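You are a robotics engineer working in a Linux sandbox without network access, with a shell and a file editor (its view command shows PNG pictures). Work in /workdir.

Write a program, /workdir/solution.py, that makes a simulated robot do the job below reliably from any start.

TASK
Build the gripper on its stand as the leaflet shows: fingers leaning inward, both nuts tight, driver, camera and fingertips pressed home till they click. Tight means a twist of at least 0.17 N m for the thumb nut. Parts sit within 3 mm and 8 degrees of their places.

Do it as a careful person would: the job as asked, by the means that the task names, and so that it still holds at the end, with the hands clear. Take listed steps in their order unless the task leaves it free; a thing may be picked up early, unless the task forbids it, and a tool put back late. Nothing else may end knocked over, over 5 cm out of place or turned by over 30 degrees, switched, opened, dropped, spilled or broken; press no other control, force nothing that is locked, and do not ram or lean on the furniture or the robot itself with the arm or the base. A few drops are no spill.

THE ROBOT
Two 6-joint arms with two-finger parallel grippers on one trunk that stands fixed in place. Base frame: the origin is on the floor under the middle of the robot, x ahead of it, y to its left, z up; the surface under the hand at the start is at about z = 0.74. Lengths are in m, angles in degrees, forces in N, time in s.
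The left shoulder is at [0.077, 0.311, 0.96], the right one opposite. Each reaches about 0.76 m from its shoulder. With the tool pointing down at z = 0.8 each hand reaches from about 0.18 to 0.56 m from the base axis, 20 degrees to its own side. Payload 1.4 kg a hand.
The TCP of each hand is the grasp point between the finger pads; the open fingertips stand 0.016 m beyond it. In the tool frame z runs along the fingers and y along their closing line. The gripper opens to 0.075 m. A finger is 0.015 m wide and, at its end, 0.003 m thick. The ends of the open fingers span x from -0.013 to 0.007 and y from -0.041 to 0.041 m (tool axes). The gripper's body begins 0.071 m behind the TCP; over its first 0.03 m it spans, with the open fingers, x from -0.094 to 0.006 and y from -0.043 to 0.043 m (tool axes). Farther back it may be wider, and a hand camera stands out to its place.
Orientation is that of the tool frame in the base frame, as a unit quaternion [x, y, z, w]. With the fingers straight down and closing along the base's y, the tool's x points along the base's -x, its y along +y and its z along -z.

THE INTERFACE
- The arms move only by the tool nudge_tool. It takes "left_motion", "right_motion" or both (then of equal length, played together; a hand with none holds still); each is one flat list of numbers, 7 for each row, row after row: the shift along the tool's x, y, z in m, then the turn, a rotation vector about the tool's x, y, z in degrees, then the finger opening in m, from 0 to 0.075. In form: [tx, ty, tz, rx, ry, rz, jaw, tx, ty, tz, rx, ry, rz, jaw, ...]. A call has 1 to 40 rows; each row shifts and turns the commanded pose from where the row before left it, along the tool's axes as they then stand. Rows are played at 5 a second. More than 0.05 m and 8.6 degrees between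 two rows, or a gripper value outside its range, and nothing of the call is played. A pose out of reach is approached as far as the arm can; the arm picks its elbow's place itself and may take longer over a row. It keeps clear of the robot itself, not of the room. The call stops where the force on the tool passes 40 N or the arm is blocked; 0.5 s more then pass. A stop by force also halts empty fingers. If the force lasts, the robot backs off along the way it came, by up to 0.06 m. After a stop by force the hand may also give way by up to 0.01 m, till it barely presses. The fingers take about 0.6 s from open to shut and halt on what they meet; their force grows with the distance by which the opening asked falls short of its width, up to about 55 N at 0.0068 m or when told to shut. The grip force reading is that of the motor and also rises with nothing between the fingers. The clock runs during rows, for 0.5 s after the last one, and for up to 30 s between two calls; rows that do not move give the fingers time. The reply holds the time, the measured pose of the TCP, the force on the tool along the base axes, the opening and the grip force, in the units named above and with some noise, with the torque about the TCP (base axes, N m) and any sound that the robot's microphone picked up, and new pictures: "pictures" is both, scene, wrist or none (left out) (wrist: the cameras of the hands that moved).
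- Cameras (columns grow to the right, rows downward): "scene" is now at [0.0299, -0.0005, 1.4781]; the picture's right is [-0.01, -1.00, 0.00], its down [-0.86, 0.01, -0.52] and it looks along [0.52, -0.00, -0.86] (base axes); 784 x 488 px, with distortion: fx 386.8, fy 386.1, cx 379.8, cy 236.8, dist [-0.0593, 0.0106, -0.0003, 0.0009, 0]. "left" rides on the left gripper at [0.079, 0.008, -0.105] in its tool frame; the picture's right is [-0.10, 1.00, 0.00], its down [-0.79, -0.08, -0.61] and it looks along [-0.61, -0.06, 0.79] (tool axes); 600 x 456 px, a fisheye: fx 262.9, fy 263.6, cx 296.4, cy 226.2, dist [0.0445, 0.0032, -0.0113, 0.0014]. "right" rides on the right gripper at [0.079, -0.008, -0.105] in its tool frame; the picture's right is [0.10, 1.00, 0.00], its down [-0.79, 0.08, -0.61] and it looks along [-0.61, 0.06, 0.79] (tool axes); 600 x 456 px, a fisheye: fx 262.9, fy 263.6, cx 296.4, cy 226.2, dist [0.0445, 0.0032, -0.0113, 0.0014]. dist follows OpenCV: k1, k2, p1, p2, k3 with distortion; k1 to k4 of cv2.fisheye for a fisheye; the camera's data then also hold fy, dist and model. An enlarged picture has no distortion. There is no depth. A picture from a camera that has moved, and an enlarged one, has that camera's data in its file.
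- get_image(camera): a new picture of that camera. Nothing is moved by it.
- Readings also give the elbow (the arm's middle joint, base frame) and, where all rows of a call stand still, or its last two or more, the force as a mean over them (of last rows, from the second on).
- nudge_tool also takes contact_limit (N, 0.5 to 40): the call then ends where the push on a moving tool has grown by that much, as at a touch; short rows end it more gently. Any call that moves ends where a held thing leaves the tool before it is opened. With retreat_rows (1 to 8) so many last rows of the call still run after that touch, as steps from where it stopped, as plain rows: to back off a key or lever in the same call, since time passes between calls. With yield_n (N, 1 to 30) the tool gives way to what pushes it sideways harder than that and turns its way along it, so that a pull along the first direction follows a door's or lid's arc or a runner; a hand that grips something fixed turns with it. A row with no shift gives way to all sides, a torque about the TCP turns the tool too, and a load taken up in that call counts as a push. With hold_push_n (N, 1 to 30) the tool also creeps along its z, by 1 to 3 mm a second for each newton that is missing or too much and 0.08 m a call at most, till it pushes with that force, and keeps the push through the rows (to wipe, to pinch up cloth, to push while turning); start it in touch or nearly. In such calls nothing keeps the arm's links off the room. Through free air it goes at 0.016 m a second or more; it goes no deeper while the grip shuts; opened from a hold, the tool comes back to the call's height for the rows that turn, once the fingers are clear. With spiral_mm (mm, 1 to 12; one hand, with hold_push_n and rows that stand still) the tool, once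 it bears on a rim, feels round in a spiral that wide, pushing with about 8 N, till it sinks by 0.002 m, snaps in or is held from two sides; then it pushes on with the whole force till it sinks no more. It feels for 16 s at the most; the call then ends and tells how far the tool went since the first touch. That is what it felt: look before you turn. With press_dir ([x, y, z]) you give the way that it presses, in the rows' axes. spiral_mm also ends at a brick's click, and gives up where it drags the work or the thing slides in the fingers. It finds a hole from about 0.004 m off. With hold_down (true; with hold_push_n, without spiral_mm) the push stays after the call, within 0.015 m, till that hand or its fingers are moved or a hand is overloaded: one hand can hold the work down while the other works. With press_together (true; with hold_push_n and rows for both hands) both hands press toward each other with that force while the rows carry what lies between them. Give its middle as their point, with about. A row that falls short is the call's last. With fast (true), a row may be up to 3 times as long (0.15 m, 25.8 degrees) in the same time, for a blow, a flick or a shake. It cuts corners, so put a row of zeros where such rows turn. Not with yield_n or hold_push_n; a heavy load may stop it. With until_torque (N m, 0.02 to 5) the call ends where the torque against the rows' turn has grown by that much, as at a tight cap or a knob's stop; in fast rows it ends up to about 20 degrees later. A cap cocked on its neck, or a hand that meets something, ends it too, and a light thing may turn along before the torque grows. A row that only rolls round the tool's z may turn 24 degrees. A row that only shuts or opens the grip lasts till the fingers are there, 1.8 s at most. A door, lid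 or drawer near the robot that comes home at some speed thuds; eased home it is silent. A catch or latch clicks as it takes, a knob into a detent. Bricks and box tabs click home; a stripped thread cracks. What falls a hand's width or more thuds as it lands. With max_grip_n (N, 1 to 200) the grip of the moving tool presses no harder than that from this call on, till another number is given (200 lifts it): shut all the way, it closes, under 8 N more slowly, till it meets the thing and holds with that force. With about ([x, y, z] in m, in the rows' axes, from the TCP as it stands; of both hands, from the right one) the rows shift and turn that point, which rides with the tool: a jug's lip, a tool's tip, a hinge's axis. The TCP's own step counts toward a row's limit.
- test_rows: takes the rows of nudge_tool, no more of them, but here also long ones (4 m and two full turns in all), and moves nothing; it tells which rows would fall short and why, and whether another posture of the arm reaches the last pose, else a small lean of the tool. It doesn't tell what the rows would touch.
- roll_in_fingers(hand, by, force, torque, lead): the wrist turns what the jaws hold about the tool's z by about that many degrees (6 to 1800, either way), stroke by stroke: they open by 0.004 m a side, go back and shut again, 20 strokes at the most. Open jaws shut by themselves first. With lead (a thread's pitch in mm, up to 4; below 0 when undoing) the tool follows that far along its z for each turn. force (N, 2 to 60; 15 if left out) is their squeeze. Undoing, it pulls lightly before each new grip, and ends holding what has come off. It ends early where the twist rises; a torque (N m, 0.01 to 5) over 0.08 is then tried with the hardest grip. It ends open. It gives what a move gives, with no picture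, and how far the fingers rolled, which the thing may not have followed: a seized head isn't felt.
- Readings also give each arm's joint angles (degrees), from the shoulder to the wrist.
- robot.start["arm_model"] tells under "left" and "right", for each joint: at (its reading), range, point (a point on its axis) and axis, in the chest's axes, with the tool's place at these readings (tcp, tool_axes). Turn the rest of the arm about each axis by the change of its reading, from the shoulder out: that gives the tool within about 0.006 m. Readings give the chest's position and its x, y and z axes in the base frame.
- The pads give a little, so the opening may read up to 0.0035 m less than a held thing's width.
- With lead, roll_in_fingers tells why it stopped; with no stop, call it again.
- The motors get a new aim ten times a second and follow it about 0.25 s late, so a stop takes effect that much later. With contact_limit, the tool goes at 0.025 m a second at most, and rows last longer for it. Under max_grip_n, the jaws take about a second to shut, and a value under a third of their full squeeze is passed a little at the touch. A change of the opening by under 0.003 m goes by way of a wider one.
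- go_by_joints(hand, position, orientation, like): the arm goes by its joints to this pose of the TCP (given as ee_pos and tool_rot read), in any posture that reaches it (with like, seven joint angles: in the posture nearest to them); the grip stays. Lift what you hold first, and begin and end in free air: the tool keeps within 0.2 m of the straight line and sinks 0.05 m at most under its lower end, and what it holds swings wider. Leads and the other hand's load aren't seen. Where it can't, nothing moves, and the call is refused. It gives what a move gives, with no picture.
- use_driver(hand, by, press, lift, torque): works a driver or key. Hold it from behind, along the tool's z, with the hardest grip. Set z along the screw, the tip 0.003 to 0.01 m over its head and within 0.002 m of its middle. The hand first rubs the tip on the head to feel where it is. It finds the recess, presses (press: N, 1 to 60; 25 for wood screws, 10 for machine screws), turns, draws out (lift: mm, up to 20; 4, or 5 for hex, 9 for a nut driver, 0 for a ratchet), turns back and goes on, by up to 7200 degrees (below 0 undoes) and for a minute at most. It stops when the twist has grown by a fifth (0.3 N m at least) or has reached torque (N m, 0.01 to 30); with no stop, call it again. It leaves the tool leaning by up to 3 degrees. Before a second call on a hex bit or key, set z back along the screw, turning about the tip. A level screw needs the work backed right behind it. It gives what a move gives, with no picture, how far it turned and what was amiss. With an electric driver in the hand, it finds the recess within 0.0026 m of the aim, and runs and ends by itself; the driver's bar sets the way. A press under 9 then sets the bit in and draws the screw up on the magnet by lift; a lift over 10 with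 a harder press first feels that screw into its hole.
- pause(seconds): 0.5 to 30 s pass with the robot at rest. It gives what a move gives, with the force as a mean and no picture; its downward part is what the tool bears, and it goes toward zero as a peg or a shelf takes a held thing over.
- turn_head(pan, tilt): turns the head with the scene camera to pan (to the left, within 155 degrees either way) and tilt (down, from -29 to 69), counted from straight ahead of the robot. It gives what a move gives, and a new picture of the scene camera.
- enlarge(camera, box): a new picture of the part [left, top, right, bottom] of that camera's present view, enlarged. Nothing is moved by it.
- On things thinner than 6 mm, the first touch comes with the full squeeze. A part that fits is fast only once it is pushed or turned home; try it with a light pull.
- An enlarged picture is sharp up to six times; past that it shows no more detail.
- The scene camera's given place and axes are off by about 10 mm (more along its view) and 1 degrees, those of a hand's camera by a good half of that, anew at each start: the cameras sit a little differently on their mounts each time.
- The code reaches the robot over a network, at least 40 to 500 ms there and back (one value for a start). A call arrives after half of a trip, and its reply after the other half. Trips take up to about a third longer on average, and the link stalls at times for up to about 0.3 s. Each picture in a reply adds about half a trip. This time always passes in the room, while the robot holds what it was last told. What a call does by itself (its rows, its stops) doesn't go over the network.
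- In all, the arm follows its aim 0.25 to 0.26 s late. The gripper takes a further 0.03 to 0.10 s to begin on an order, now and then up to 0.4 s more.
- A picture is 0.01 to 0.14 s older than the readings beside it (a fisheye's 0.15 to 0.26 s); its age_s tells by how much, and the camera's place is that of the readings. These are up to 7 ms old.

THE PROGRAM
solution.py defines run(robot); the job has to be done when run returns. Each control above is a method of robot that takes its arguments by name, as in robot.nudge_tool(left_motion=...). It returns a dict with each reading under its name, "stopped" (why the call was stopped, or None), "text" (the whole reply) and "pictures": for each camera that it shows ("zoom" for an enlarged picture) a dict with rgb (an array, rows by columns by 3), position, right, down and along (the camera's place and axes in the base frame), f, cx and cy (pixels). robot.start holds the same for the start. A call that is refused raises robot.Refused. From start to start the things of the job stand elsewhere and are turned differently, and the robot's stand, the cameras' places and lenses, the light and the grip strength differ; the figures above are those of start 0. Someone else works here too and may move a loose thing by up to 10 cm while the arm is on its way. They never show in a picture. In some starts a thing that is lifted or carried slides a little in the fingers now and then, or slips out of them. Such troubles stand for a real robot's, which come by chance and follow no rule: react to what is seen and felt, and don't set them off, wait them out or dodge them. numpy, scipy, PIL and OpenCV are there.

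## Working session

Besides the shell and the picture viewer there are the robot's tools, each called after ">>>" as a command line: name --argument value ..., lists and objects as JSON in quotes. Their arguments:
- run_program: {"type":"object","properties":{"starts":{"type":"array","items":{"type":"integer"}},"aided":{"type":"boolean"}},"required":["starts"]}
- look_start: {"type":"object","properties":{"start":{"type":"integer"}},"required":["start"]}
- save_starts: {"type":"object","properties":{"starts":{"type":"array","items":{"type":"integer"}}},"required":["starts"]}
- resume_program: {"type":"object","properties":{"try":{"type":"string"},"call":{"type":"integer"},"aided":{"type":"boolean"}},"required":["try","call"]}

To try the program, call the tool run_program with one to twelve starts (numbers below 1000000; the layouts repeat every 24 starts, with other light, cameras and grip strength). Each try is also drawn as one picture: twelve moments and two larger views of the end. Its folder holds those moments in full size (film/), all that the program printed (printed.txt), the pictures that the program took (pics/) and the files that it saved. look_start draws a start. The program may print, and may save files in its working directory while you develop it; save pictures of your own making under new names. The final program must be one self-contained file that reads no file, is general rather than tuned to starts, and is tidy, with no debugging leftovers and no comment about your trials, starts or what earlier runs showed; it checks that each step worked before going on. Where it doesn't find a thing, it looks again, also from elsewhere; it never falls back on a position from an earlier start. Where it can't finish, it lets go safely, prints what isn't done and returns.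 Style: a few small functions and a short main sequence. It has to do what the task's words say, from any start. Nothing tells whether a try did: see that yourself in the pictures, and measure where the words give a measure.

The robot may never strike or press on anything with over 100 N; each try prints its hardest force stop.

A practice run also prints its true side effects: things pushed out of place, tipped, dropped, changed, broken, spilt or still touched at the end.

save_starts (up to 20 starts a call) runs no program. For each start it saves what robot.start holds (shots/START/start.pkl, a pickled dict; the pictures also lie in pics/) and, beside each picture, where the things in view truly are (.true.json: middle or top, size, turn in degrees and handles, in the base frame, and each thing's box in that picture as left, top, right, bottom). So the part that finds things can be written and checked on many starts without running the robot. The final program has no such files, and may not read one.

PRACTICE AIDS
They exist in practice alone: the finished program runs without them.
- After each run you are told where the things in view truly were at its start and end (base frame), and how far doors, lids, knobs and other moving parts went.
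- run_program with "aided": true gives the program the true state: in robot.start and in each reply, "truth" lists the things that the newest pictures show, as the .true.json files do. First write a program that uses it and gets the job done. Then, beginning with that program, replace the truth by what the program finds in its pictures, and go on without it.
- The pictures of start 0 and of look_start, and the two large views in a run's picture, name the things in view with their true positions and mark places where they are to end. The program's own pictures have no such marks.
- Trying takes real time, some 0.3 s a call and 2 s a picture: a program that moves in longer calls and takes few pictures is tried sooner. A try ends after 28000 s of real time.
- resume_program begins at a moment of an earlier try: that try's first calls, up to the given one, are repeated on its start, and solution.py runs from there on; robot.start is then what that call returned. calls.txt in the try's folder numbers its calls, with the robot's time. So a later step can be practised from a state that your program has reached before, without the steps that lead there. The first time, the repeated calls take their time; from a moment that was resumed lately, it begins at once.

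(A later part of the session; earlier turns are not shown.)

View /workdir/tmp/m.png

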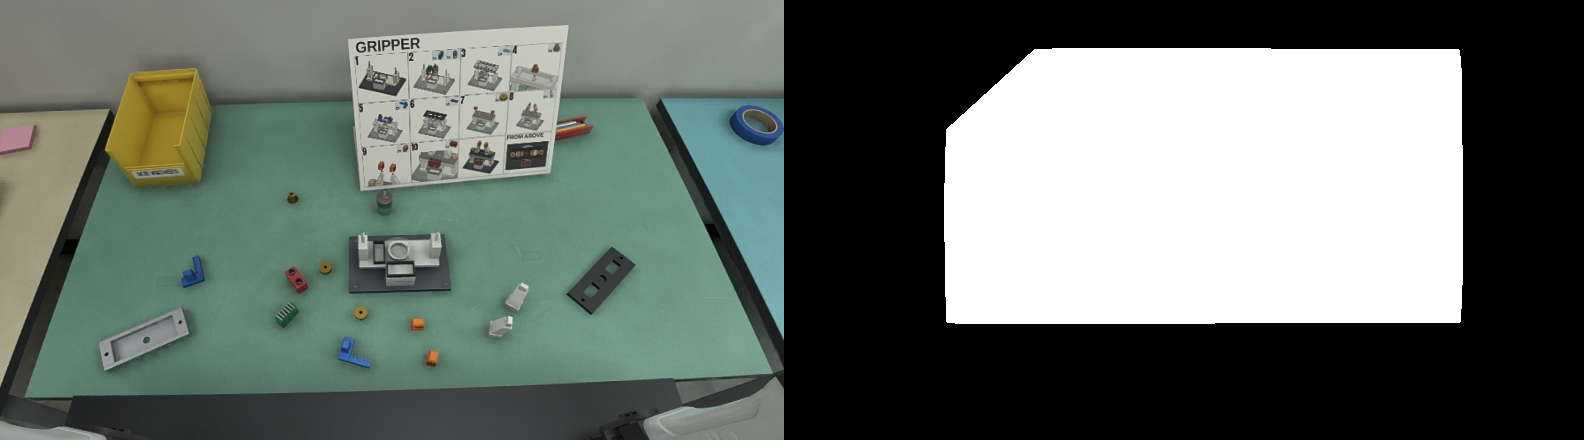

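```bash
cd /workdir && ls && wc -l src/*.py && cat mk.sh ed.py lib.py && cat src/a_geo.py src/b_body.py src/c_models.py
```

```text
ba.py
ed.py
exp
jaw.json
jaw.py
kin0.py
lib.py
mk.sh
mont.py
params.json
pics
plotlay.py
pm.py
reloc.py
runs
shots
show.py
solution.py
src
start0
stats.py
t1.py
t10.py
t11.py
t12.py
t13.py
t14.py
t15.py
t16.py
t17.py
t18.py
t19.py
t2.py
t20.py
t21.py
t22.py
t2b.py
t3.py
t4.py
t5.py
t6.py
t7.py
t8.py
t9.py
tmp
truth24.pkl
  121 src/a_geo.py
  127 src/b_body.py
   88 src/c_models.py
  204 src/d_view.py
  102 src/e_find.py
  174 src/f_arm.py
  182 src/g_plan.py
  190 src/h_bench.py
  126 src/i_work.py
   43 src/y_dev.py
   51 src/z_main.py
 1408 total
#!/bin/bash
cd /workdir
if [ "$1" = final ]; then cat $(ls src/[a-z]_*.py | grep -v y_dev) | grep -v '#DEV$' > solution.py; else cat src/[a-z]_*.py > solution.py; fi
python -c "import ast;ast.parse(open('solution.py').read())"; wc -l solution.py
def sub(f,a,b):
    f='/workdir/src/'+f;s=open(f).read();assert a in s,(f,a);open(f,'w').write(s.replace(a,b))
def cut(f,a,b,new):
    f='/workdir/src/'+f;s=open(f).read();i=s.index(a);j=s.index(b,i) if b else len(s);open(f,'w').write(s[:i]+new+s[j:])
import json,os,pickle,sys,time,glob
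for _f in sorted(glob.glob('/workdir/src/[a-y]_*.py')): exec(compile(open(_f).read(),_f,'exec'))
np.set_printoptions(precision=2,suppress=True,linewidth=200)
D=np.radians(1)
_s=open('/workdir/pm.py').read();exec(_s[_s.index('def draw'):_s.index('def tool_of')])
def truthpose(t):
    n=t['name'].split()[-1];T=flat(*t['centre'],t['yaw'])@pose(-BODY[n].middle);T[2,3]=t['foot_top_z'][0];return n,T
def loadpic(f):
    j=json.load(open(f[:-4]+'.json'));j['rgb']=cv2.imread(f)[...,::-1];return j
def widefix(view,things,camera,own,n=40,sd=(.02,3)):
    best=None
    for st in np.random.default_rng(1).normal(size=(n,6))*np.linspace(0,1.5,n)[:,None]:
        d=np.r_[[sd[0]]*3,[sd[1]*D]*3];k=view.focal[0]/263
        f=Fit([view],lambda x:[scene_of(things,nudged(camera,x))+own],d*2,12*k,40*min(k,3),st*d)
        if best is None or f.quality>best.quality: best=f
        if best.quality>.62: break
    return best.quality,nudged(camera,best.x)
"""Builds the rack-and-pinion gripper on its stand, in the order of the leaflet."""
import cv2
import numpy as np
from scipy.spatial import ConvexHull
from scipy.spatial.transform import Rotation

# ---------------------------------------------------------------- poses

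TABLE_Z = 0.74
HANDS = ("left", "right")
EX, EY, EZ = np.eye(3)


def rot(vector):
    """Rotation matrix of a rotation vector in radians."""
    return cv2.Rodrigues(np.asarray(vector, float))[0]


def rotvec(matrix):
    return Rotation.from_matrix(matrix[:3, :3]).as_rotvec()


def pose(position=(0, 0, 0), matrix=np.eye(3)):
    out = np.eye(4)
    out[:3, :3], out[:3, 3] = matrix, position
    return out


def flat(x, y, z, yaw=0.0):
    """An upright pose, its yaw in degrees."""
    return pose((x, y, z), rot(EZ * np.radians(yaw)))


def inv(frame):
    return pose(-frame[:3, :3].T @ frame[:3, 3], frame[:3, :3].T)


def apply(frame, points):
    return np.asarray(points, float) @ frame[:3, :3].T + frame[:3, 3]


def shifted(frame, by):
    return pose(frame[:3, 3] + by, frame[:3, :3])


def yaw_of(frame):
    return np.degrees(np.arctan2(frame[1, 0] - frame[0, 1], frame[0, 0] + frame[1, 1]))


def tilt_of(frame):
    return np.degrees(np.arccos(np.clip(frame[2, 2], -1, 1)))


def wrap(angle, period=360.0):
    return (angle + period / 2) % period - period / 2


def norm(vector):
    return float(np.linalg.norm(vector))


def unit(vector):
    return vector / np.maximum(np.linalg.norm(vector, axis=-1, keepdims=True), 1e-12)


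def apart(a, b):
    """Distance (m) and angle (degrees) between two poses."""
    return norm(a[:3, 3] - b[:3, 3]), np.degrees(norm(rotvec(inv(a) @ b)))


def between(a, b, share):
    return pose(a[:3, 3] + share * (b[:3, 3] - a[:3, 3]), a[:3, :3] @ rot(share * rotvec(inv(a) @ b)))


# ---------------------------------------------------------------- arm kinematics

ARM_BASE = {"left": np.array([0.06, 0.3, 0.96]), "right": np.array([0.06, -0.3, 0.96])}
SHOULDER, UPPER_ARM, FOREARM, WRIST = 0.02, 0.264, (0.245, 0.06), 0.074
TOOL_IN_WRIST = pose((0.1663, 0, -0.044), np.array([[0, 0, 1], [0, 1, 0], [-1, 0, 0.0]]))
JOINT_LOW = np.radians([-148, -88, -76, -88, -88, -118])
JOINT_HIGH = np.radians([148, 118, 85, 88, 88, 118])
ELBOW_WEIGHT = 0.21  # A nearly straight elbow is weak and unsteady, so its bend counts for little as room.


def joints_of(reply, hand):
    """The six joint angles in radians, signed alike for both arms."""
    a = np.radians(reply[hand + "_joint angles"])
    side = 1 if hand == "right" else -1
    return np.array([side * a[0], a[1], a[3] - np.pi / 2, a[4], side * (np.pi / 2 - a[5]), side * a[6]])


def links(hand, q):
    """The frames of the six links and of the tool."""
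    steps = (((0, 0, 0), EZ), ((SHOULDER, 0, 0), EY), ((0, 0, UPPER_ARM), EY),
             ((FOREARM[0], 0, FOREARM[1]), EY), ((WRIST, 0, 0), EZ), ((0, 0, 0), EX))
    frames = [pose(ARM_BASE[hand])]
    for (offset, axis), angle in zip(steps, q):
        frames.append(frames[-1] @ pose(offset, rot(axis * angle)))
    return frames[1:] + [frames[-1] @ TOOL_IN_WRIST]


def solve_joints(hand, tools, offsets=0.0):
    """Joint readings for tool poses (..., 4, 4), and the least room left to any limit in degrees."""
    wrist = np.asarray(tools) @ inv(TOOL_IN_WRIST)
    at = wrist[..., :3, 3] - ARM_BASE[hand]
    q1 = np.arctan2(at[..., 1], at[..., 0])
    c, s = np.cos(q1)[..., None], np.sin(q1)[..., None]
    out, side = c * wrist[..., 0, :3] + s * wrist[..., 1, :3], c * wrist[..., 1, :3] - s * wrist[..., 0, :3]
    pitch = np.arctan2(-wrist[..., 2, 0], out[..., 0])
    q5 = np.arcsin(np.clip(side[..., 0], -1, 1))
    q6 = np.arctan2(-side[..., 2], side[..., 1])
    r = np.hypot(at[..., 0], at[..., 1]) - SHOULDER - WRIST * np.cos(pitch)
    z = at[..., 2] + WRIST * np.sin(pitch)
    forearm = np.hypot(*FOREARM)
    cosine = (r * r + z * z - UPPER_ARM ** 2 - forearm ** 2) / (2 * UPPER_ARM * forearm)
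    bend = np.arccos(np.clip(cosine, -1, 1))
    q2 = np.arctan2(r, z) - np.arctan2(forearm * np.sin(bend), UPPER_ARM + forearm * np.cos(bend))
    q3 = bend - np.arctan2(*FOREARM)
    q = np.stack([q1, q2, q3, pitch - q2 - q3, q5, q6], -1) - offsets
    room = np.degrees(np.minimum((q - JOINT_LOW) * (1, 1, ELBOW_WEIGHT, 1, 1, 1), JOINT_HIGH - q).min(-1))
    return q, np.where(cosine > 1, np.minimum(room, 100 * (1 - cosine)), room)


# ---------------------------------------------------------------- solid shapes

MM = 0.001
SKIN = 0.15 * MM


class Solid:
    """A convex piece of a body, or with hole=True a piece cut out of it. Corners are in mm."""

    def __init__(self, corners, bevel=0.0, hole=False, drawn=True):
        self.corners = np.asarray(corners, float) * MM
        self.bevel, self.hole, self.drawn = bevel * MM, hole, drawn
        hull = ConvexHull(self.corners)
        self.planes = np.unique(hull.equations.round(7), axis=0)
        edges = {}
        for face, (triangle, neighbours) in enumerate(zip(hull.simplices, hull.neighbors)):
            for corner, other in zip(triangle, neighbours):
                normals = hull.equations[[face, other], :3]
                if normals[0] @ normals[1] < 0.9995:
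                    edges[tuple(sorted(set(triangle) - {corner}))] = normals
        self.edges = [(*self.corners[list(ends)], *edges[ends]) for ends in sorted(edges)]
        self.middle = (self.corners.min(0) + self.corners.max(0)) / 2
        self.radius = np.linalg.norm(self.corners - self.middle, axis=1).max() + SKIN

    def depth(self, points):
        """How far the points lie outside (positive) or inside (negative)."""
        return (points @ self.planes[:, :3].T + self.planes[:, 3]).max(-1)

    def crossing(self, points, rays):
        """The distances at which rays from the points enter and leave."""
        height = points @ self.planes[:, :3].T + self.planes[:, 3] + (-SKIN if self.hole else SKIN)
        slope = rays @ self.planes[:, :3].T + 1e-12
        at = -height / slope
        return np.where(slope < 0, at, -np.inf).max(1), np.where(slope > 0, at, np.inf).min(1)


def square(x0, x1, y0, y1, z):
    return [(x, y, z) for x in (x0, x1) for y in (y0, y1)]


def box(x, y, length, width, z0, z1, taper=0.0, **style):
    a, b = length / 2, width / 2
    return Solid(square(x - a, x + a, y - b, y + b, z0)
                 + square(x - a + taper, x + a - taper, y - b + taper, y + b - taper, z1), **style)


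def rod(x, y, radius, z0, z1, taper=0.0, **style):
    angles = np.linspace(0, 2 * np.pi, 32 if radius > 9.3 else 16, endpoint=False)
    return Solid([(x + r * np.cos(a), y + r * np.sin(a), z)
                  for r, z in ((radius, z0), (radius - taper, z1)) for a in angles], **style)


class Body:
    """A rigid thing made of solids, with points along the edges that a picture can show."""

    def __init__(self, solids, step=1.3):
        self.filled = [s for s in solids if not s.hole]
        self.holes = [s for s in solids if s.hole]
        self.corners = np.vstack([s.corners for s in self.filled])
        self.middle = (self.corners.min(0) + self.corners.max(0)) / 2
        self.radius = np.linalg.norm(self.corners - self.middle, axis=1).max()
        rows = []
        for solid in (s for s in solids if s.drawn):
            for a, b, first, second in solid.edges:
                count = max(1, int(norm(b - a) / (step * MM) + 0.437))
                for share in (np.arange(count) + 0.5) / count:
                    rows.append([*(a + share * (b - a)), *unit(b - a), *first, *second, solid.bevel, solid.hole])
        rows = np.array(rows).reshape(-1, 14)
        smooth = (rows[:, 6:9] * rows[:, 9:12]).sum(1) > 0.9
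        keep = self.true_edges(rows[:, :3], rows[:, 3:6], rows[:, 6:9], smooth) & ~(smooth & (rows[:, 13] > 0))
        self.points, self.along, self.first, self.second = np.split(rows[keep, :12], 4, axis=1)
        self.bevel, self.smooth = rows[keep, 12:13], smooth[keep]
        probes = np.vstack([np.linspace(a, b, 2 + int(norm(b - a) / (0.08 * self.radius)))
                            for solid in self.filled for a, b, _, _ in solid.edges])
        self.probes = probes[np.unique(probes // (2.5 * MM), axis=0, return_index=True)[1]]

    def depth(self, points):
        depth = np.min([s.depth(points) for s in self.filled], axis=0)
        for hole in self.holes:
            depth = np.maximum(depth, -hole.depth(points))
        return depth

    def gap(self, points, enough):
        """The least distance of the points from this body, or enough if it is more."""
        for solid in self.filled:
            near = points[((points - solid.middle) ** 2).sum(1) < (solid.radius + max(enough, 0)) ** 2]
            if len(near):
                enough = min(enough, solid.depth(near).min())
        return enough

    def true_edges(self, points, along, normal, smooth):
        """Leaves out the seams between solids, where the surface runs on flat."""
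        angles = (np.arange(24)[:, None, None] + 0.5) * np.pi / 12
        ring = points + 0.05 * MM * (np.cos(angles) * normal + np.sin(angles) * np.cross(along, normal))
        inside = (self.depth(ring) < 0).sum(0)
        return (inside > 0) & (inside < 23) & (smooth | (inside != 12))

    def hides(self, points, eye):
        """Which of the points this body hides from the eye, all in its own frame."""
        rays = unit(eye - points)
        length = np.linalg.norm(eye - points, axis=1)
        hidden = np.zeros(len(points), bool)
        near = np.flatnonzero(np.linalg.norm(np.cross(self.middle - points, rays), axis=1) < self.radius)
        for solid in self.filled if len(near) else ():
            to_middle = solid.middle - points[near]
            miss = (to_middle ** 2).sum(1) - (to_middle * rays[near]).sum(1) ** 2
            some = near[(miss < solid.radius ** 2) & ~hidden[near]]
            enter, leave = solid.crossing(points[some], rays[some])
            enter, leave = np.maximum(enter, 0), np.minimum(leave, length[some])
            some, enter, leave = some[enter < leave], enter[enter < leave], leave[enter < leave]
            for opens, shuts in 2 * [hole.crossing(points[some], rays[some]) for hole in self.holes]:
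                enter = np.where((opens <= enter) & (enter < shuts), shuts, enter)
            hidden[some[enter < leave]] = True
        return hidden

    def edges_from(self, eye):
        """The edge points that face the eye: their numbers, and their places on the rounded edges."""
        sight = unit(eye - self.points)
        a, b = (self.first * sight).sum(1, keepdims=True), (self.second * sight).sum(1, keepdims=True)
        outline = a * b < 0
        numbers = np.flatnonzero(outline[:, 0] | ~self.smooth)
        both = self.first + self.second
        outward = unit(np.where(outline, abs(b) * self.first + abs(a) * self.second, both))
        inward = both / np.maximum(1 + (self.first * self.second).sum(1, keepdims=True), 0.3)
        return numbers, (self.points + self.bevel * (outward - inward))[numbers]
# ---------------------------------------------------------------- the kit (mm, from the middle of each underside)

SIDES = (1, -1)


def socket(x, y, length, width, z0, z1):
    return [box(x, y, length + 5.9, width + 5.9, z0, z1), box(x, y, length, width, z0, z1 - 1, hole=True),
            box(x, y, length, width, z1 - 1, z1, -0.95, hole=True)]


def pin(x, radius, z0, z1):
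    return [rod(x, 0, radius, z0, z1 - 1), rod(x, 0, radius, z1 - 1, z1, 0.9)]


def stand_solids():
    solids = [box(0, -10, 190, 120, 0, 9.7, bevel=1.7), rod(0, 0, 40, 9.7, 18),
              box(0, 0, 150.3, 56.4, 18, 25.6, bevel=1.4), rod(0, 0, 20, 25.6, 38),
              rod(0, 0, 16.5, 25.6, 36.4, hole=True), rod(0, 0, 16.5, 36.4, 38, -1.45, hole=True),
              box(0, -46, 52, 29.6, 9.7, 44, bevel=1.4),
              *socket(-37, 0, 16.85, 40.7, 25.6, 34.9), *socket(0, -46, 44.8, 22.8, 44, 52.9)]
    for s in SIDES:
        solids += [box(s * 66.5, 0, 17.1, 30.2, 25.6, 70.1, bevel=1.4), *pin(s * 66, 2.9, 70.1, 105.9)]
        solids += [rod(s * 84, y, 3.9, 9.7, 11.1) for y in (-59, 39)]
    return solids


def pinion_solids():
    tooth = [(r, s * w, z) for r, w in ((7, 1.34), (9.92, 1.34), (11.8, 0.52)) for s in SIDES for z in (0, 7.4)]
    tooth += [(7, 0, 9.65), (10.6, 0, 9.65)]
    return [rod(0, 0, 7.7, 0, 9.6), *pin(0, 6.55, 9.6, 22), rod(0, 0, 3.24, 0, 22, hole=True),
            *(Solid(apply(flat(0, 0, 0, 18 + 36 * k), tooth)) for k in range(10))]


def slider_solids():
    tooth = np.array([(s * w, y, z) for y, w in ((12.42, 2.22), (8.15, 0.68)) for s in SIDES for z in (2, 9.87)])
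    return [box(0, 0, 18, 40.7, 0, 9.87, bevel=0.7), box(0, 0, 12, 16, 9.87, 33.5), box(0, 0, 12, 16, 33.5, 35, 1.5),
            box(-28, 16.385, 38, 7.93, 0, 9.87, bevel=0.7),
            *(Solid(tooth - EX * (13.06 + 2 * np.pi * k)) for k in range(6))]


def finger_solids():
    return [box(0, 0, 22, 26, 0, 19.6), Solid(square(-8.9, 10.95, -10.9, 10.9, 19.6) + square(-19, -5, -10, 10, 54)),
            box(-12, 0, 8, 14, 54, 66), box(-12, 0, 8, 14, 66, 67.5, 1)]


BODY = {kind: Body(solids) for kind, solids in {
    "stand": stand_solids(),
    "leaflet": [Solid(square(-212.5, 212.5, 0, 1, 1) + square(-212.5, 212.5, 147, 148, 266)),
                Solid(square(-205, 205, 3, 187, 0) + square(-205, 205, 146, 147, 260), drawn=False)],
    "driver": [box(0, 0, 16.1, 40, 0, 28, bevel=1.3), *(box(0, y, 13.8, 1.9, 28, 32.8) for y in range(-15, 16, 6))],
    "motor": [rod(0, 0, 16, 0, 25.9), rod(0, 0, 15.93, 25.9, 43.7), *pin(0, 5.95, 43.7, 48), *pin(0, 3, 48, 64)],
    "channel": [box(0, 0, 150, 55.7, 0, 15.6, bevel=0.66), box(0, 0, 112.3, 42.2, 5.1, 15.6, hole=True),
                *(rod(x, 0, r, 0, 15.6, hole=True) for x, r in ((-66, 3.55), (0, 6.6), (66, 3.55)))],
    "pinion": pinion_solids(),
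    "slider": slider_solids(),
    "cover": [box(0, 0, 150, 56, 0, 7.9), *(box(s * 36.5, 0, 30.9, 17.4, 0, 7.9, hole=True) for s in SIDES),
              *(rod(x, 0, r, 0, 7.9, hole=True) for x, r in ((-66, 3.4), (0, 7.2), (66, 3.4)))],
    "nut": [rod(0, 0, 7.1, 0, 4.3), rod(0, 0, 11.85, 4.3, 14, bevel=0.6), rod(0, 0, 3.2, 0, 14, hole=True)],
    "finger": finger_solids(),
    "fingertip": [box(0, 0, 15, 21, 0, 21.9), box(0, 0, 15, 21, 21.9, 25.9, 2.5)],
    "camera": [box(0, 0, 44, 22, 0, 25.9, bevel=1.65), *(rod(s * 12, 0, 6.5, 25.9, 28.7) for s in SIDES)],
}.items()}

# The turn in degrees after which a part looks the same; 0 for a round part.
PERIOD = {"stand": 360, "leaflet": 360, "driver": 180, "motor": 0, "channel": 180, "pinion": 36, "slider": 360,
          "cover": 180, "nut": 0, "finger": 360, "fingertip": 180, "camera": 180}


def jaw_body(side):
    """One finger of the robot, in the tool frame with the grip shut."""
    cuts = [[(front, side * inner, z), (front, side * thick, z), (back, side * inner, z), (back, side * thin, z)]
            for z, front, back, inner, thick, thin in
            ((12.7, 5.5, -4.9, -0.1, 2.8, 2.8), (-14.3, 6.5, -27.6, 0.4, 7.0, 4.0),
             (-54.7, 8.5, -58.5, 1.8, 21.3, 14.8), (-67.8, 9.2, -75.0, 2.4, 21.0, 14.8))]
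    return Body([Solid(cuts[k] + cuts[k + 1], drawn=k < 2) for k in range(3)], step=1.0)


JAWS = [jaw_body(side) for side in SIDES]
PALM = Body([box(-44, 0, 100, 96, -102, -70), rod(-44, 0, 34, -200, -102)], step=50)
LENS = Body([box(82, 0, 28, 42, -124, -94), box(40, 0, 90, 30, -128, -108)], step=50)
PLATFORM = Body([box(41, 0, 234, 820, 700, 895), rod(-40, 0, 30, 895, 1450)], step=500)


def hand_scene(tool, opening, traced=False):
    jaws = [(jaw, tool @ pose(EY * side * opening / 2), traced) for jaw, side in zip(JAWS, SIDES)]
    return jaws + [(PALM, tool, False)]
```

```bash
cd /workdir && cat src/d_view.py src/e_find.py
```

```text
# ---------------------------------------------------------------- pictures and fitting shapes to them

class View:
    """One picture with its lens."""

    def __init__(self, picture):
        self.rgb = np.asarray(picture["rgb"])
        self.height, self.width = self.rgb.shape[:2]
        self.model, self.dist = picture.get("model"), picture.get("dist")
        self.focal = np.array([picture["f"], picture.get("fy", picture["f"])])
        self.centre = np.array([picture["cx"], picture["cy"]]) - 0.5
        axes = np.array([picture["right"], picture["down"], picture["along"]]).T
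        self.told = pose(picture["position"], Rotation.from_matrix(axes).as_matrix())
        self.tone = cv2.GaussianBlur(100 * np.log(self.rgb.astype(np.float32) + 40), (0, 0), 0.7)
        self.grains = {}

    def project(self, points):
        """Pixels of points given in the camera's frame."""
        points = np.asarray(points, float)
        if self.model == "fisheye":
            off = np.maximum(np.hypot(points[..., :1], points[..., 1:2]), 1e-9)
            angle = np.arctan2(off, points[..., 2:])
            bent = 1 + sum(k * np.minimum(angle, 1.4) ** (2 * i + 2) for i, k in enumerate(self.dist))
            return points[..., :2] / off * angle * bent * self.focal + self.centre
        at = points[..., :2] / np.maximum(points[..., 2:], 1e-3)
        if self.model == "radial":
            k1, k2, p1, p2, k3 = self.dist
            x, y = at[..., :1], at[..., 1:]
            r2 = np.minimum(x * x + y * y, 2.5)
            at = at * (1 + k1 * r2 + k2 * r2 ** 2 + k3 * r2 ** 3) + np.concatenate(
                [2 * p1 * x * y + p2 * (r2 + 2 * x * x), p1 * (r2 + 2 * y * y) + 2 * p2 * x * y], -1)
        return at * self.focal + self.centre

    def shows(self, pixels, border=4):
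        inside = (pixels > border).all(-1) & (pixels < np.array([self.width, self.height]) - 1 - border).all(-1)
        if self.model == "fisheye":
            inside &= np.linalg.norm(pixels - self.centre, axis=-1) < 1.13 * self.focal[0] - border
        return inside

    def cover(self, scene):
        """A mask of the pixels that the bodies of a scene cover."""
        mask = np.zeros((self.height, self.width), np.uint8)
        for body, frame, _ in scene:
            for solid in body.filled:
                corners = apply(frame, solid.corners)
                if corners[:, 2].min() > 0.005:
                    cv2.fillConvexPoly(mask, cv2.convexHull((8 * self.project(corners)).astype(np.int32)), 1, shift=3)
        return mask

    def grain(self, shrink):
        """The direction and sureness of the edge at each pixel of the shrunk picture."""
        if shrink not in self.grains:
            small = cv2.resize(self.tone, None, fx=1 / shrink, fy=1 / shrink, interpolation=cv2.INTER_AREA)
            dx, dy = (cv2.Sobel(small, cv2.CV_32F, *order) / 8 for order in ((1, 0), (0, 1)))
            xx, yy, xy = (dx * dx).sum(2), (dy * dy).sum(2), (dx * dy).sum(2)
            size = np.sqrt(xx + yy) + 1e-6
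            self.grains[shrink] = np.dstack([xx - yy, 2 * xy]) / (size * (size + 6))[..., None]
        return self.grains[shrink]


def sample(image, pixels):
    at = np.ascontiguousarray(pixels, np.float32).reshape(len(pixels), -1, 2)
    out = cv2.remap(image, at, None, cv2.INTER_LINEAR, borderMode=cv2.BORDER_REPLICATE)
    return out.reshape(pixels.shape[:-1] + image.shape[2:])


class Trace:
    """The edges that one view should show. A scene is a list of (body, pose in the camera, traced)."""

    def __init__(self, view, scene):
        self.view, self.pieces = view, []
        for index, (body, frame, traced) in enumerate(scene):
            if not traced:
                continue
            numbers, points = body.edges_from(inv(frame)[:3, 3])
            sharp = apply(frame, body.points[numbers])
            pixels = view.project(sharp)
            stride = view.project(sharp + body.along[numbers] @ frame[:3, :3].T * MM) - pixels
            cell = np.column_stack([pixels // 2.5, np.arctan2(*stride.T) % np.pi // 0.8])
            scale = view.focal[0] * MM / np.linalg.norm(sharp, axis=1)
            seen = np.flatnonzero(view.shows(pixels) & (sharp[:, 2] > 0.01)
                                  & (np.linalg.norm(stride, axis=1) > 0.2 * scale))
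            for other, there, _ in scene:
                seen = seen[~other.hides(apply(inv(there), sharp[seen]), inv(there)[:3, 3])]
            seen = seen[np.unique(cell[seen], axis=0, return_index=True)[1]]
            self.pieces.append((index, numbers[seen], points[seen], body.along[numbers[seen]]))
        self.owner = np.concatenate([np.full(len(p[1]), p[0]) for p in self.pieces])

    def points(self, scene, slide=0.0):
        return np.vstack([apply(scene[index][1], points + slide * along) for index, _, points, along in self.pieces])

    def pixels(self, scene, slide=0.0):
        return self.view.project(self.points(scene, slide))

    def aim(self, scene):
        self.origin = self.pixels(scene)
        self.tangent = unit(self.pixels(scene, 0.1 * MM) - self.origin)
        self.normal = self.tangent[:, ::-1] * (1, -1)

    def search(self, scene, reach):
        """Lists the strongest steps in tone across each edge, within reach (pixels)."""
        self.aim(scene)
        stride = max(0.5, reach / 14)
        across = np.arange(-reach - 1.5, reach + 1.6, stride)
        spots = (self.origin[:, None, None] + across[:, None, None] * self.normal[:, None, None]
                 + np.array([-1.5, 0, 1.5])[:, None] * self.tangent[:, None, None])
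        profile = sample(self.view.tone, spots).mean(2)
        step = np.linalg.norm(profile[:, 2:] - profile[:, :-2], axis=2) / (2 * stride)
        before, here, after = step[:, :-2], step[:, 1:-1], step[:, 2:]
        strength = np.where((here > before) & (here >= after) & (here > 1.6), here, 0)
        place = across[2:-2] + stride * (after - before) / np.maximum(2 * (2 * here - before - after), 1e-6)
        best = np.argsort(-strength, axis=1)[:, :4]
        self.strength = np.take_along_axis(strength, best, 1)
        self.place = np.where(self.strength > 0, np.take_along_axis(place, best, 1), 1e3)

    def moved(self, scene):
        return ((self.pixels(scene) - self.origin) * self.normal).sum(1)

    def match(self, scene, spread):
        """For each edge point: how far off its likeliest step lies, and the trust in that step."""
        off = self.place - self.moved(scene)[:, None]
        trust = self.strength / (self.strength + 4) * np.exp(-0.5 * np.minimum(off / spread, 30) ** 2)
        best = trust.argmax(1)[:, None]
        return np.take_along_axis(off, best, 1)[:, 0], np.take_along_axis(trust, best, 1)[:, 0]

    def agreement(self, pixels, some, shrink):
        """How well the picture's edges run like some of ours, for each of many sets of their pixels."""
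        nx, ny = self.normal[some].T
        found = sample(self.view.grain(shrink), (pixels + 0.5) / shrink - 0.5)
        return np.einsum("nsk,nk->s", found, np.column_stack([nx * nx - ny * ny, 2 * nx * ny])) / len(nx)

    def scores(self, scene, shifts):
        """The agreement for each of these shifts of the camera."""
        self.aim(scene)
        some = slice(None, None, max(1, len(self.origin) // 100))
        return self.agreement(self.view.project(self.points(scene)[some, None] - shifts), some, 2)

    def best_shift(self, scene, reach):
        """The shift in the picture, within reach (pixels), at which the edges fit best, and how well."""
        self.aim(scene)
        shrink = max(1, round(reach / 13))
        some = slice(None, None, max(1, len(self.origin) // 250))
        span = shrink * np.arange(-int(reach / shrink), int(reach / shrink) + 1)
        shifts = np.stack(np.meshgrid(span, span), -1).reshape(-1, 2)
        score = self.agreement(self.origin[some, None] + shifts, some, shrink)
        return shifts[score.argmax()], float(score.max())


class Fit:
    """Finds the numbers x for which the scenes of layout(x), one for each view, fit the pictures.

    doubt is how far each number may be from zero; reach is how far off (pixels) the edges may lie at first,
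    after a search by plain shifts of up to sweep pixels."""

    def __init__(self, views, layout, doubt, reach=6.0, sweep=0.0, start=None):
        self.views, self.layout, self.doubt = views, layout, np.asarray(doubt, float)
        self.x = np.zeros(len(doubt)) if start is None else np.array(start, float)
        self.quality, self.spread = 0.0, np.diag(self.doubt ** 2)
        if not self.retrace():
            return
        if sweep:
            shifts = [t.best_shift(s, sweep)[0] for t, s in zip(self.traces, layout(self.x))]
            for _ in range(2):
                self.improve([(t.normal @ by - t.moved(s), np.full(len(t.normal), 2 / len(t.normal)))
                              for t, s, by in zip(self.traces, layout(self.x), shifts)], max(1.0, sweep / 16))
            if not self.retrace():
                return
        while reach > 2.5:
            self.settle(reach, 2)
            reach *= 0.6
        if self.retrace():
            self.settle(2.5, 3)
            self.settle(1.8, 4)
            self.agree = [abs(t.match(s, 0.8)[0]) < 0.8 for t, s in zip(self.traces, layout(self.x))]
            self.quality = float(np.concatenate(self.agree).mean())

    def retrace(self):
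        self.traces = [Trace(view, scene) for view, scene in zip(self.views, self.layout(self.x))]
        return all(len(trace.owner) >= 8 for trace in self.traces)

    def settle(self, reach, rounds):
        for trace, scene in zip(self.traces, self.layout(self.x)):
            trace.search(scene, reach)
        for _ in range(rounds):
            self.improve([t.match(s, reach / 2.5) for t, s in zip(self.traces, self.layout(self.x))], reach / 1.5)

    def improve(self, matches, noise):
        def moved(x):
            return np.concatenate([t.moved(s) for t, s in zip(self.traces, self.layout(x))])

        here = moved(self.x)
        slopes = np.column_stack([(moved(self.x + 1e-3 * step) - here) * 1e3 for step in np.diag(self.doubt)])
        off, trust = (np.concatenate(column) for column in zip(*matches))
        weighted = slopes.T * trust / noise ** 2
        spread = np.linalg.inv(weighted @ slopes + np.eye(len(self.x)))
        self.x = self.x + self.doubt * (spread @ (weighted @ off - self.x / self.doubt))
        self.spread = spread * np.outer(self.doubt, self.doubt)


def nudged(frame, x, about=(0, 0, 0)):
    """The frame shifted by x[:3] and turned by x[3:6] about a point, all in its own axes."""
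    return frame @ pose(np.add(about, x[:3]), rot(x[3:6])) @ pose(np.negative(about))


# ---------------------------------------------------------------- finding things on the mat

DEG = np.radians(1)
CELL = 2.5 * MM
GROUND = np.dstack(np.broadcast_arrays(np.arange(-0.1, 1, CELL)[:, None], np.arange(-1, 1, CELL), TABLE_Z))

# Against the mat: lightness, red less green and blue less green (logarithms), and the patch's area in mm2.
LOOKS = {"stand": (-0.2, 0.23, 0.1, 23000), "channel": (0.16, 0.24, 0.11, 8400), "cover": (-0.6, 0.2, 0.1, 8000),
         "slider": (-0.38, -0.16, 0.43, 2000), "camera": (-0.44, 0.65, 0.04, 2000),
         "fingertip": (-0.22, 0.5, -0.31, 1000), "nut": (-0.3, 0.3, -0.37, 770), "pinion": (-0.55, 0.24, -0.36, 670),
         "finger": (0.17, 0.21, 0.07, 1460), "motor": (-0.2, 0.21, 0.03, 1050), "driver": (-0.65, -0.27, -0.16, 650)}


class Thing:
    def __init__(self, kind, frame):
        self.kind, self.body, self.frame = kind, BODY[kind], frame
        self.loose = kind not in ("stand", "leaflet")

    @property
    def middle(self):
        return apply(self.frame, self.body.middle)


def scene_of(things, camera, traced=True):
    back = inv(camera)
    return [(thing.body, back @ thing.frame, traced) for thing in things]


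class TopView:
    """A picture laid flat on the table, as colours relative to the mat."""

    def __init__(self, view, camera):
        self.view, self.camera = view, camera
        points = apply(inv(camera), GROUND)
        self.pixels = view.project(points)
        seen = view.shows(self.pixels) & (points[..., 2] > 0)
        tone = cv2.GaussianBlur(np.log(sample(view.rgb, self.pixels).astype(np.float32) + 12), (0, 0), 0.6)
        hue = tone[..., ::2] - tone[..., 1:2]
        green = seen & (hue[..., 0] < -0.15) & (hue[..., 1] < 0.12) & (np.hypot(*GROUND.T[:2]).T < 0.7)
        self.mat = seen & (np.linalg.norm(hue - (np.median(hue[green], 0) if green.any() else 9), axis=2) < 0.1)
        weight = cv2.erode(self.mat.astype(np.uint8), np.ones((5, 5)))
        tone -= cv2.blur(tone * weight[..., None], (51, 51)) / (cv2.blur(1.0 * weight, (51, 51))[..., None] + 1e-6)
        self.colour = np.dstack([tone.mean(2), tone[..., ::2] - tone[..., 1:2]])
        self.inside = np.zeros_like(weight)
        wide = cv2.findNonZero(cv2.morphologyEx(weight, cv2.MORPH_OPEN, np.ones((9, 9))))
        if wide is not None:
            cv2.fillConvexPoly(self.inside, cv2.convexHull(wide), 1)
        self.inside = seen & (self.inside > 0)

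    def spots(self, kind, known):
        """Where the middle of such a part may be, the likeliest first, leaving out the known scene."""
        *colour, area = LOOKS[kind]
        way = unit(np.array(colour[1:]))
        along, across = self.colour[..., 1:] @ way, self.colour[..., 1:] @ (way[1], -way[0])
        taken = sample(cv2.dilate(self.view.cover(known), np.ones((3, 3))), self.pixels) > 0
        mask = (self.inside & ~taken & (along > 0.13) & (abs(across) < 0.05 + 0.35 * along)).astype(np.float32)
        size = 0.45 * np.sqrt(area) * MM / CELL
        near = cv2.GaussianBlur(mask, (0, 0), size)
        peak = near - cv2.GaussianBlur(near, (0, 0), 1.7 * size)
        tops = np.argwhere((peak > 0.1) & (peak == cv2.dilate(peak, np.ones((int(2 * size) * 2 + 1,) * 2))))
        mean = cv2.GaussianBlur(self.colour * mask[..., None], (0, 0), size)
        found, eye = [], self.camera[:3, 3]
        for at in map(tuple, tops):
            odd = norm([*((mean[at] / near[at] - colour) / (0.2, 0.1, 0.08)), np.log(peak[at] / 0.35) / 0.25])
            found.append((odd, GROUND[at] + (eye - GROUND[at]) * 0.7 * BODY[kind].middle[2] / (eye[2] - TABLE_Z)))
        return [spot for odd, spot in sorted(found, key=lambda item: item[0]) if odd < 5.5]


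def slid(frame, x):
    """The frame shifted by x[:3] and turned by x[3] about the vertical."""
    return pose(frame[:3, 3] + x[:3], rot(EZ * x[3]) @ frame[:3, :3])


def recognise(view, camera, kind, spot, known, rest=np.eye(4)):
    """The pose in which such a part, lying near the spot, fits the picture best, and how well it fits."""
    body, back = BODY[kind], inv(camera)
    scale = view.focal[0] / norm(spot - camera[:3, 3])
    sweep = scale * (0.006 + 0.3 * body.radius)
    period = 360 if tilt_of(rest) > 1 else PERIOD[kind] or 1
    hiding = [(other, frame, False) for other, frame, _ in known]
    tried = []
    for yaw in np.arange(0, period, 4 if kind in ("channel", "cover") else 10):
        frame = flat(*spot[:2], TABLE_Z, yaw) @ pose(-apply(rest, body.middle) * (1, 1, 0)) @ rest
        trace = Trace(view, [(body, back @ frame, True)])
        if len(trace.owner) > 20:
            tried.append((trace.best_shift([(body, back @ frame, True)], sweep)[1], frame))
    best = (0.0, None)
    for _, frame in sorted(tried, key=lambda item: -item[0])[:4]:
        fit = Fit([view], lambda x: [[(body, back @ slid(frame, x), True)] + hiding],
                  [0.02, 0.02, 0.001, 0.2], max(5, sweep / 4), sweep)
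        sight = frame[:3, 3] - camera[:3, 3]
        best = max(best, (fit.quality, shifted(slid(frame, fit.x), -sight * fit.x[2] / sight[2])), key=lambda item: item[0])
    return best


def level(camera, frame):
    """The camera's pose, changed as little as it takes to make a thing that it saw stand flat on the table."""
    axis = np.cross(frame[:3, 2], EZ)
    turned = pose(camera[:3, 3], rot(axis) @ camera[:3, :3])
    return shifted(turned, EZ * (TABLE_Z - (turned @ inv(camera) @ frame)[2, 3]))
```

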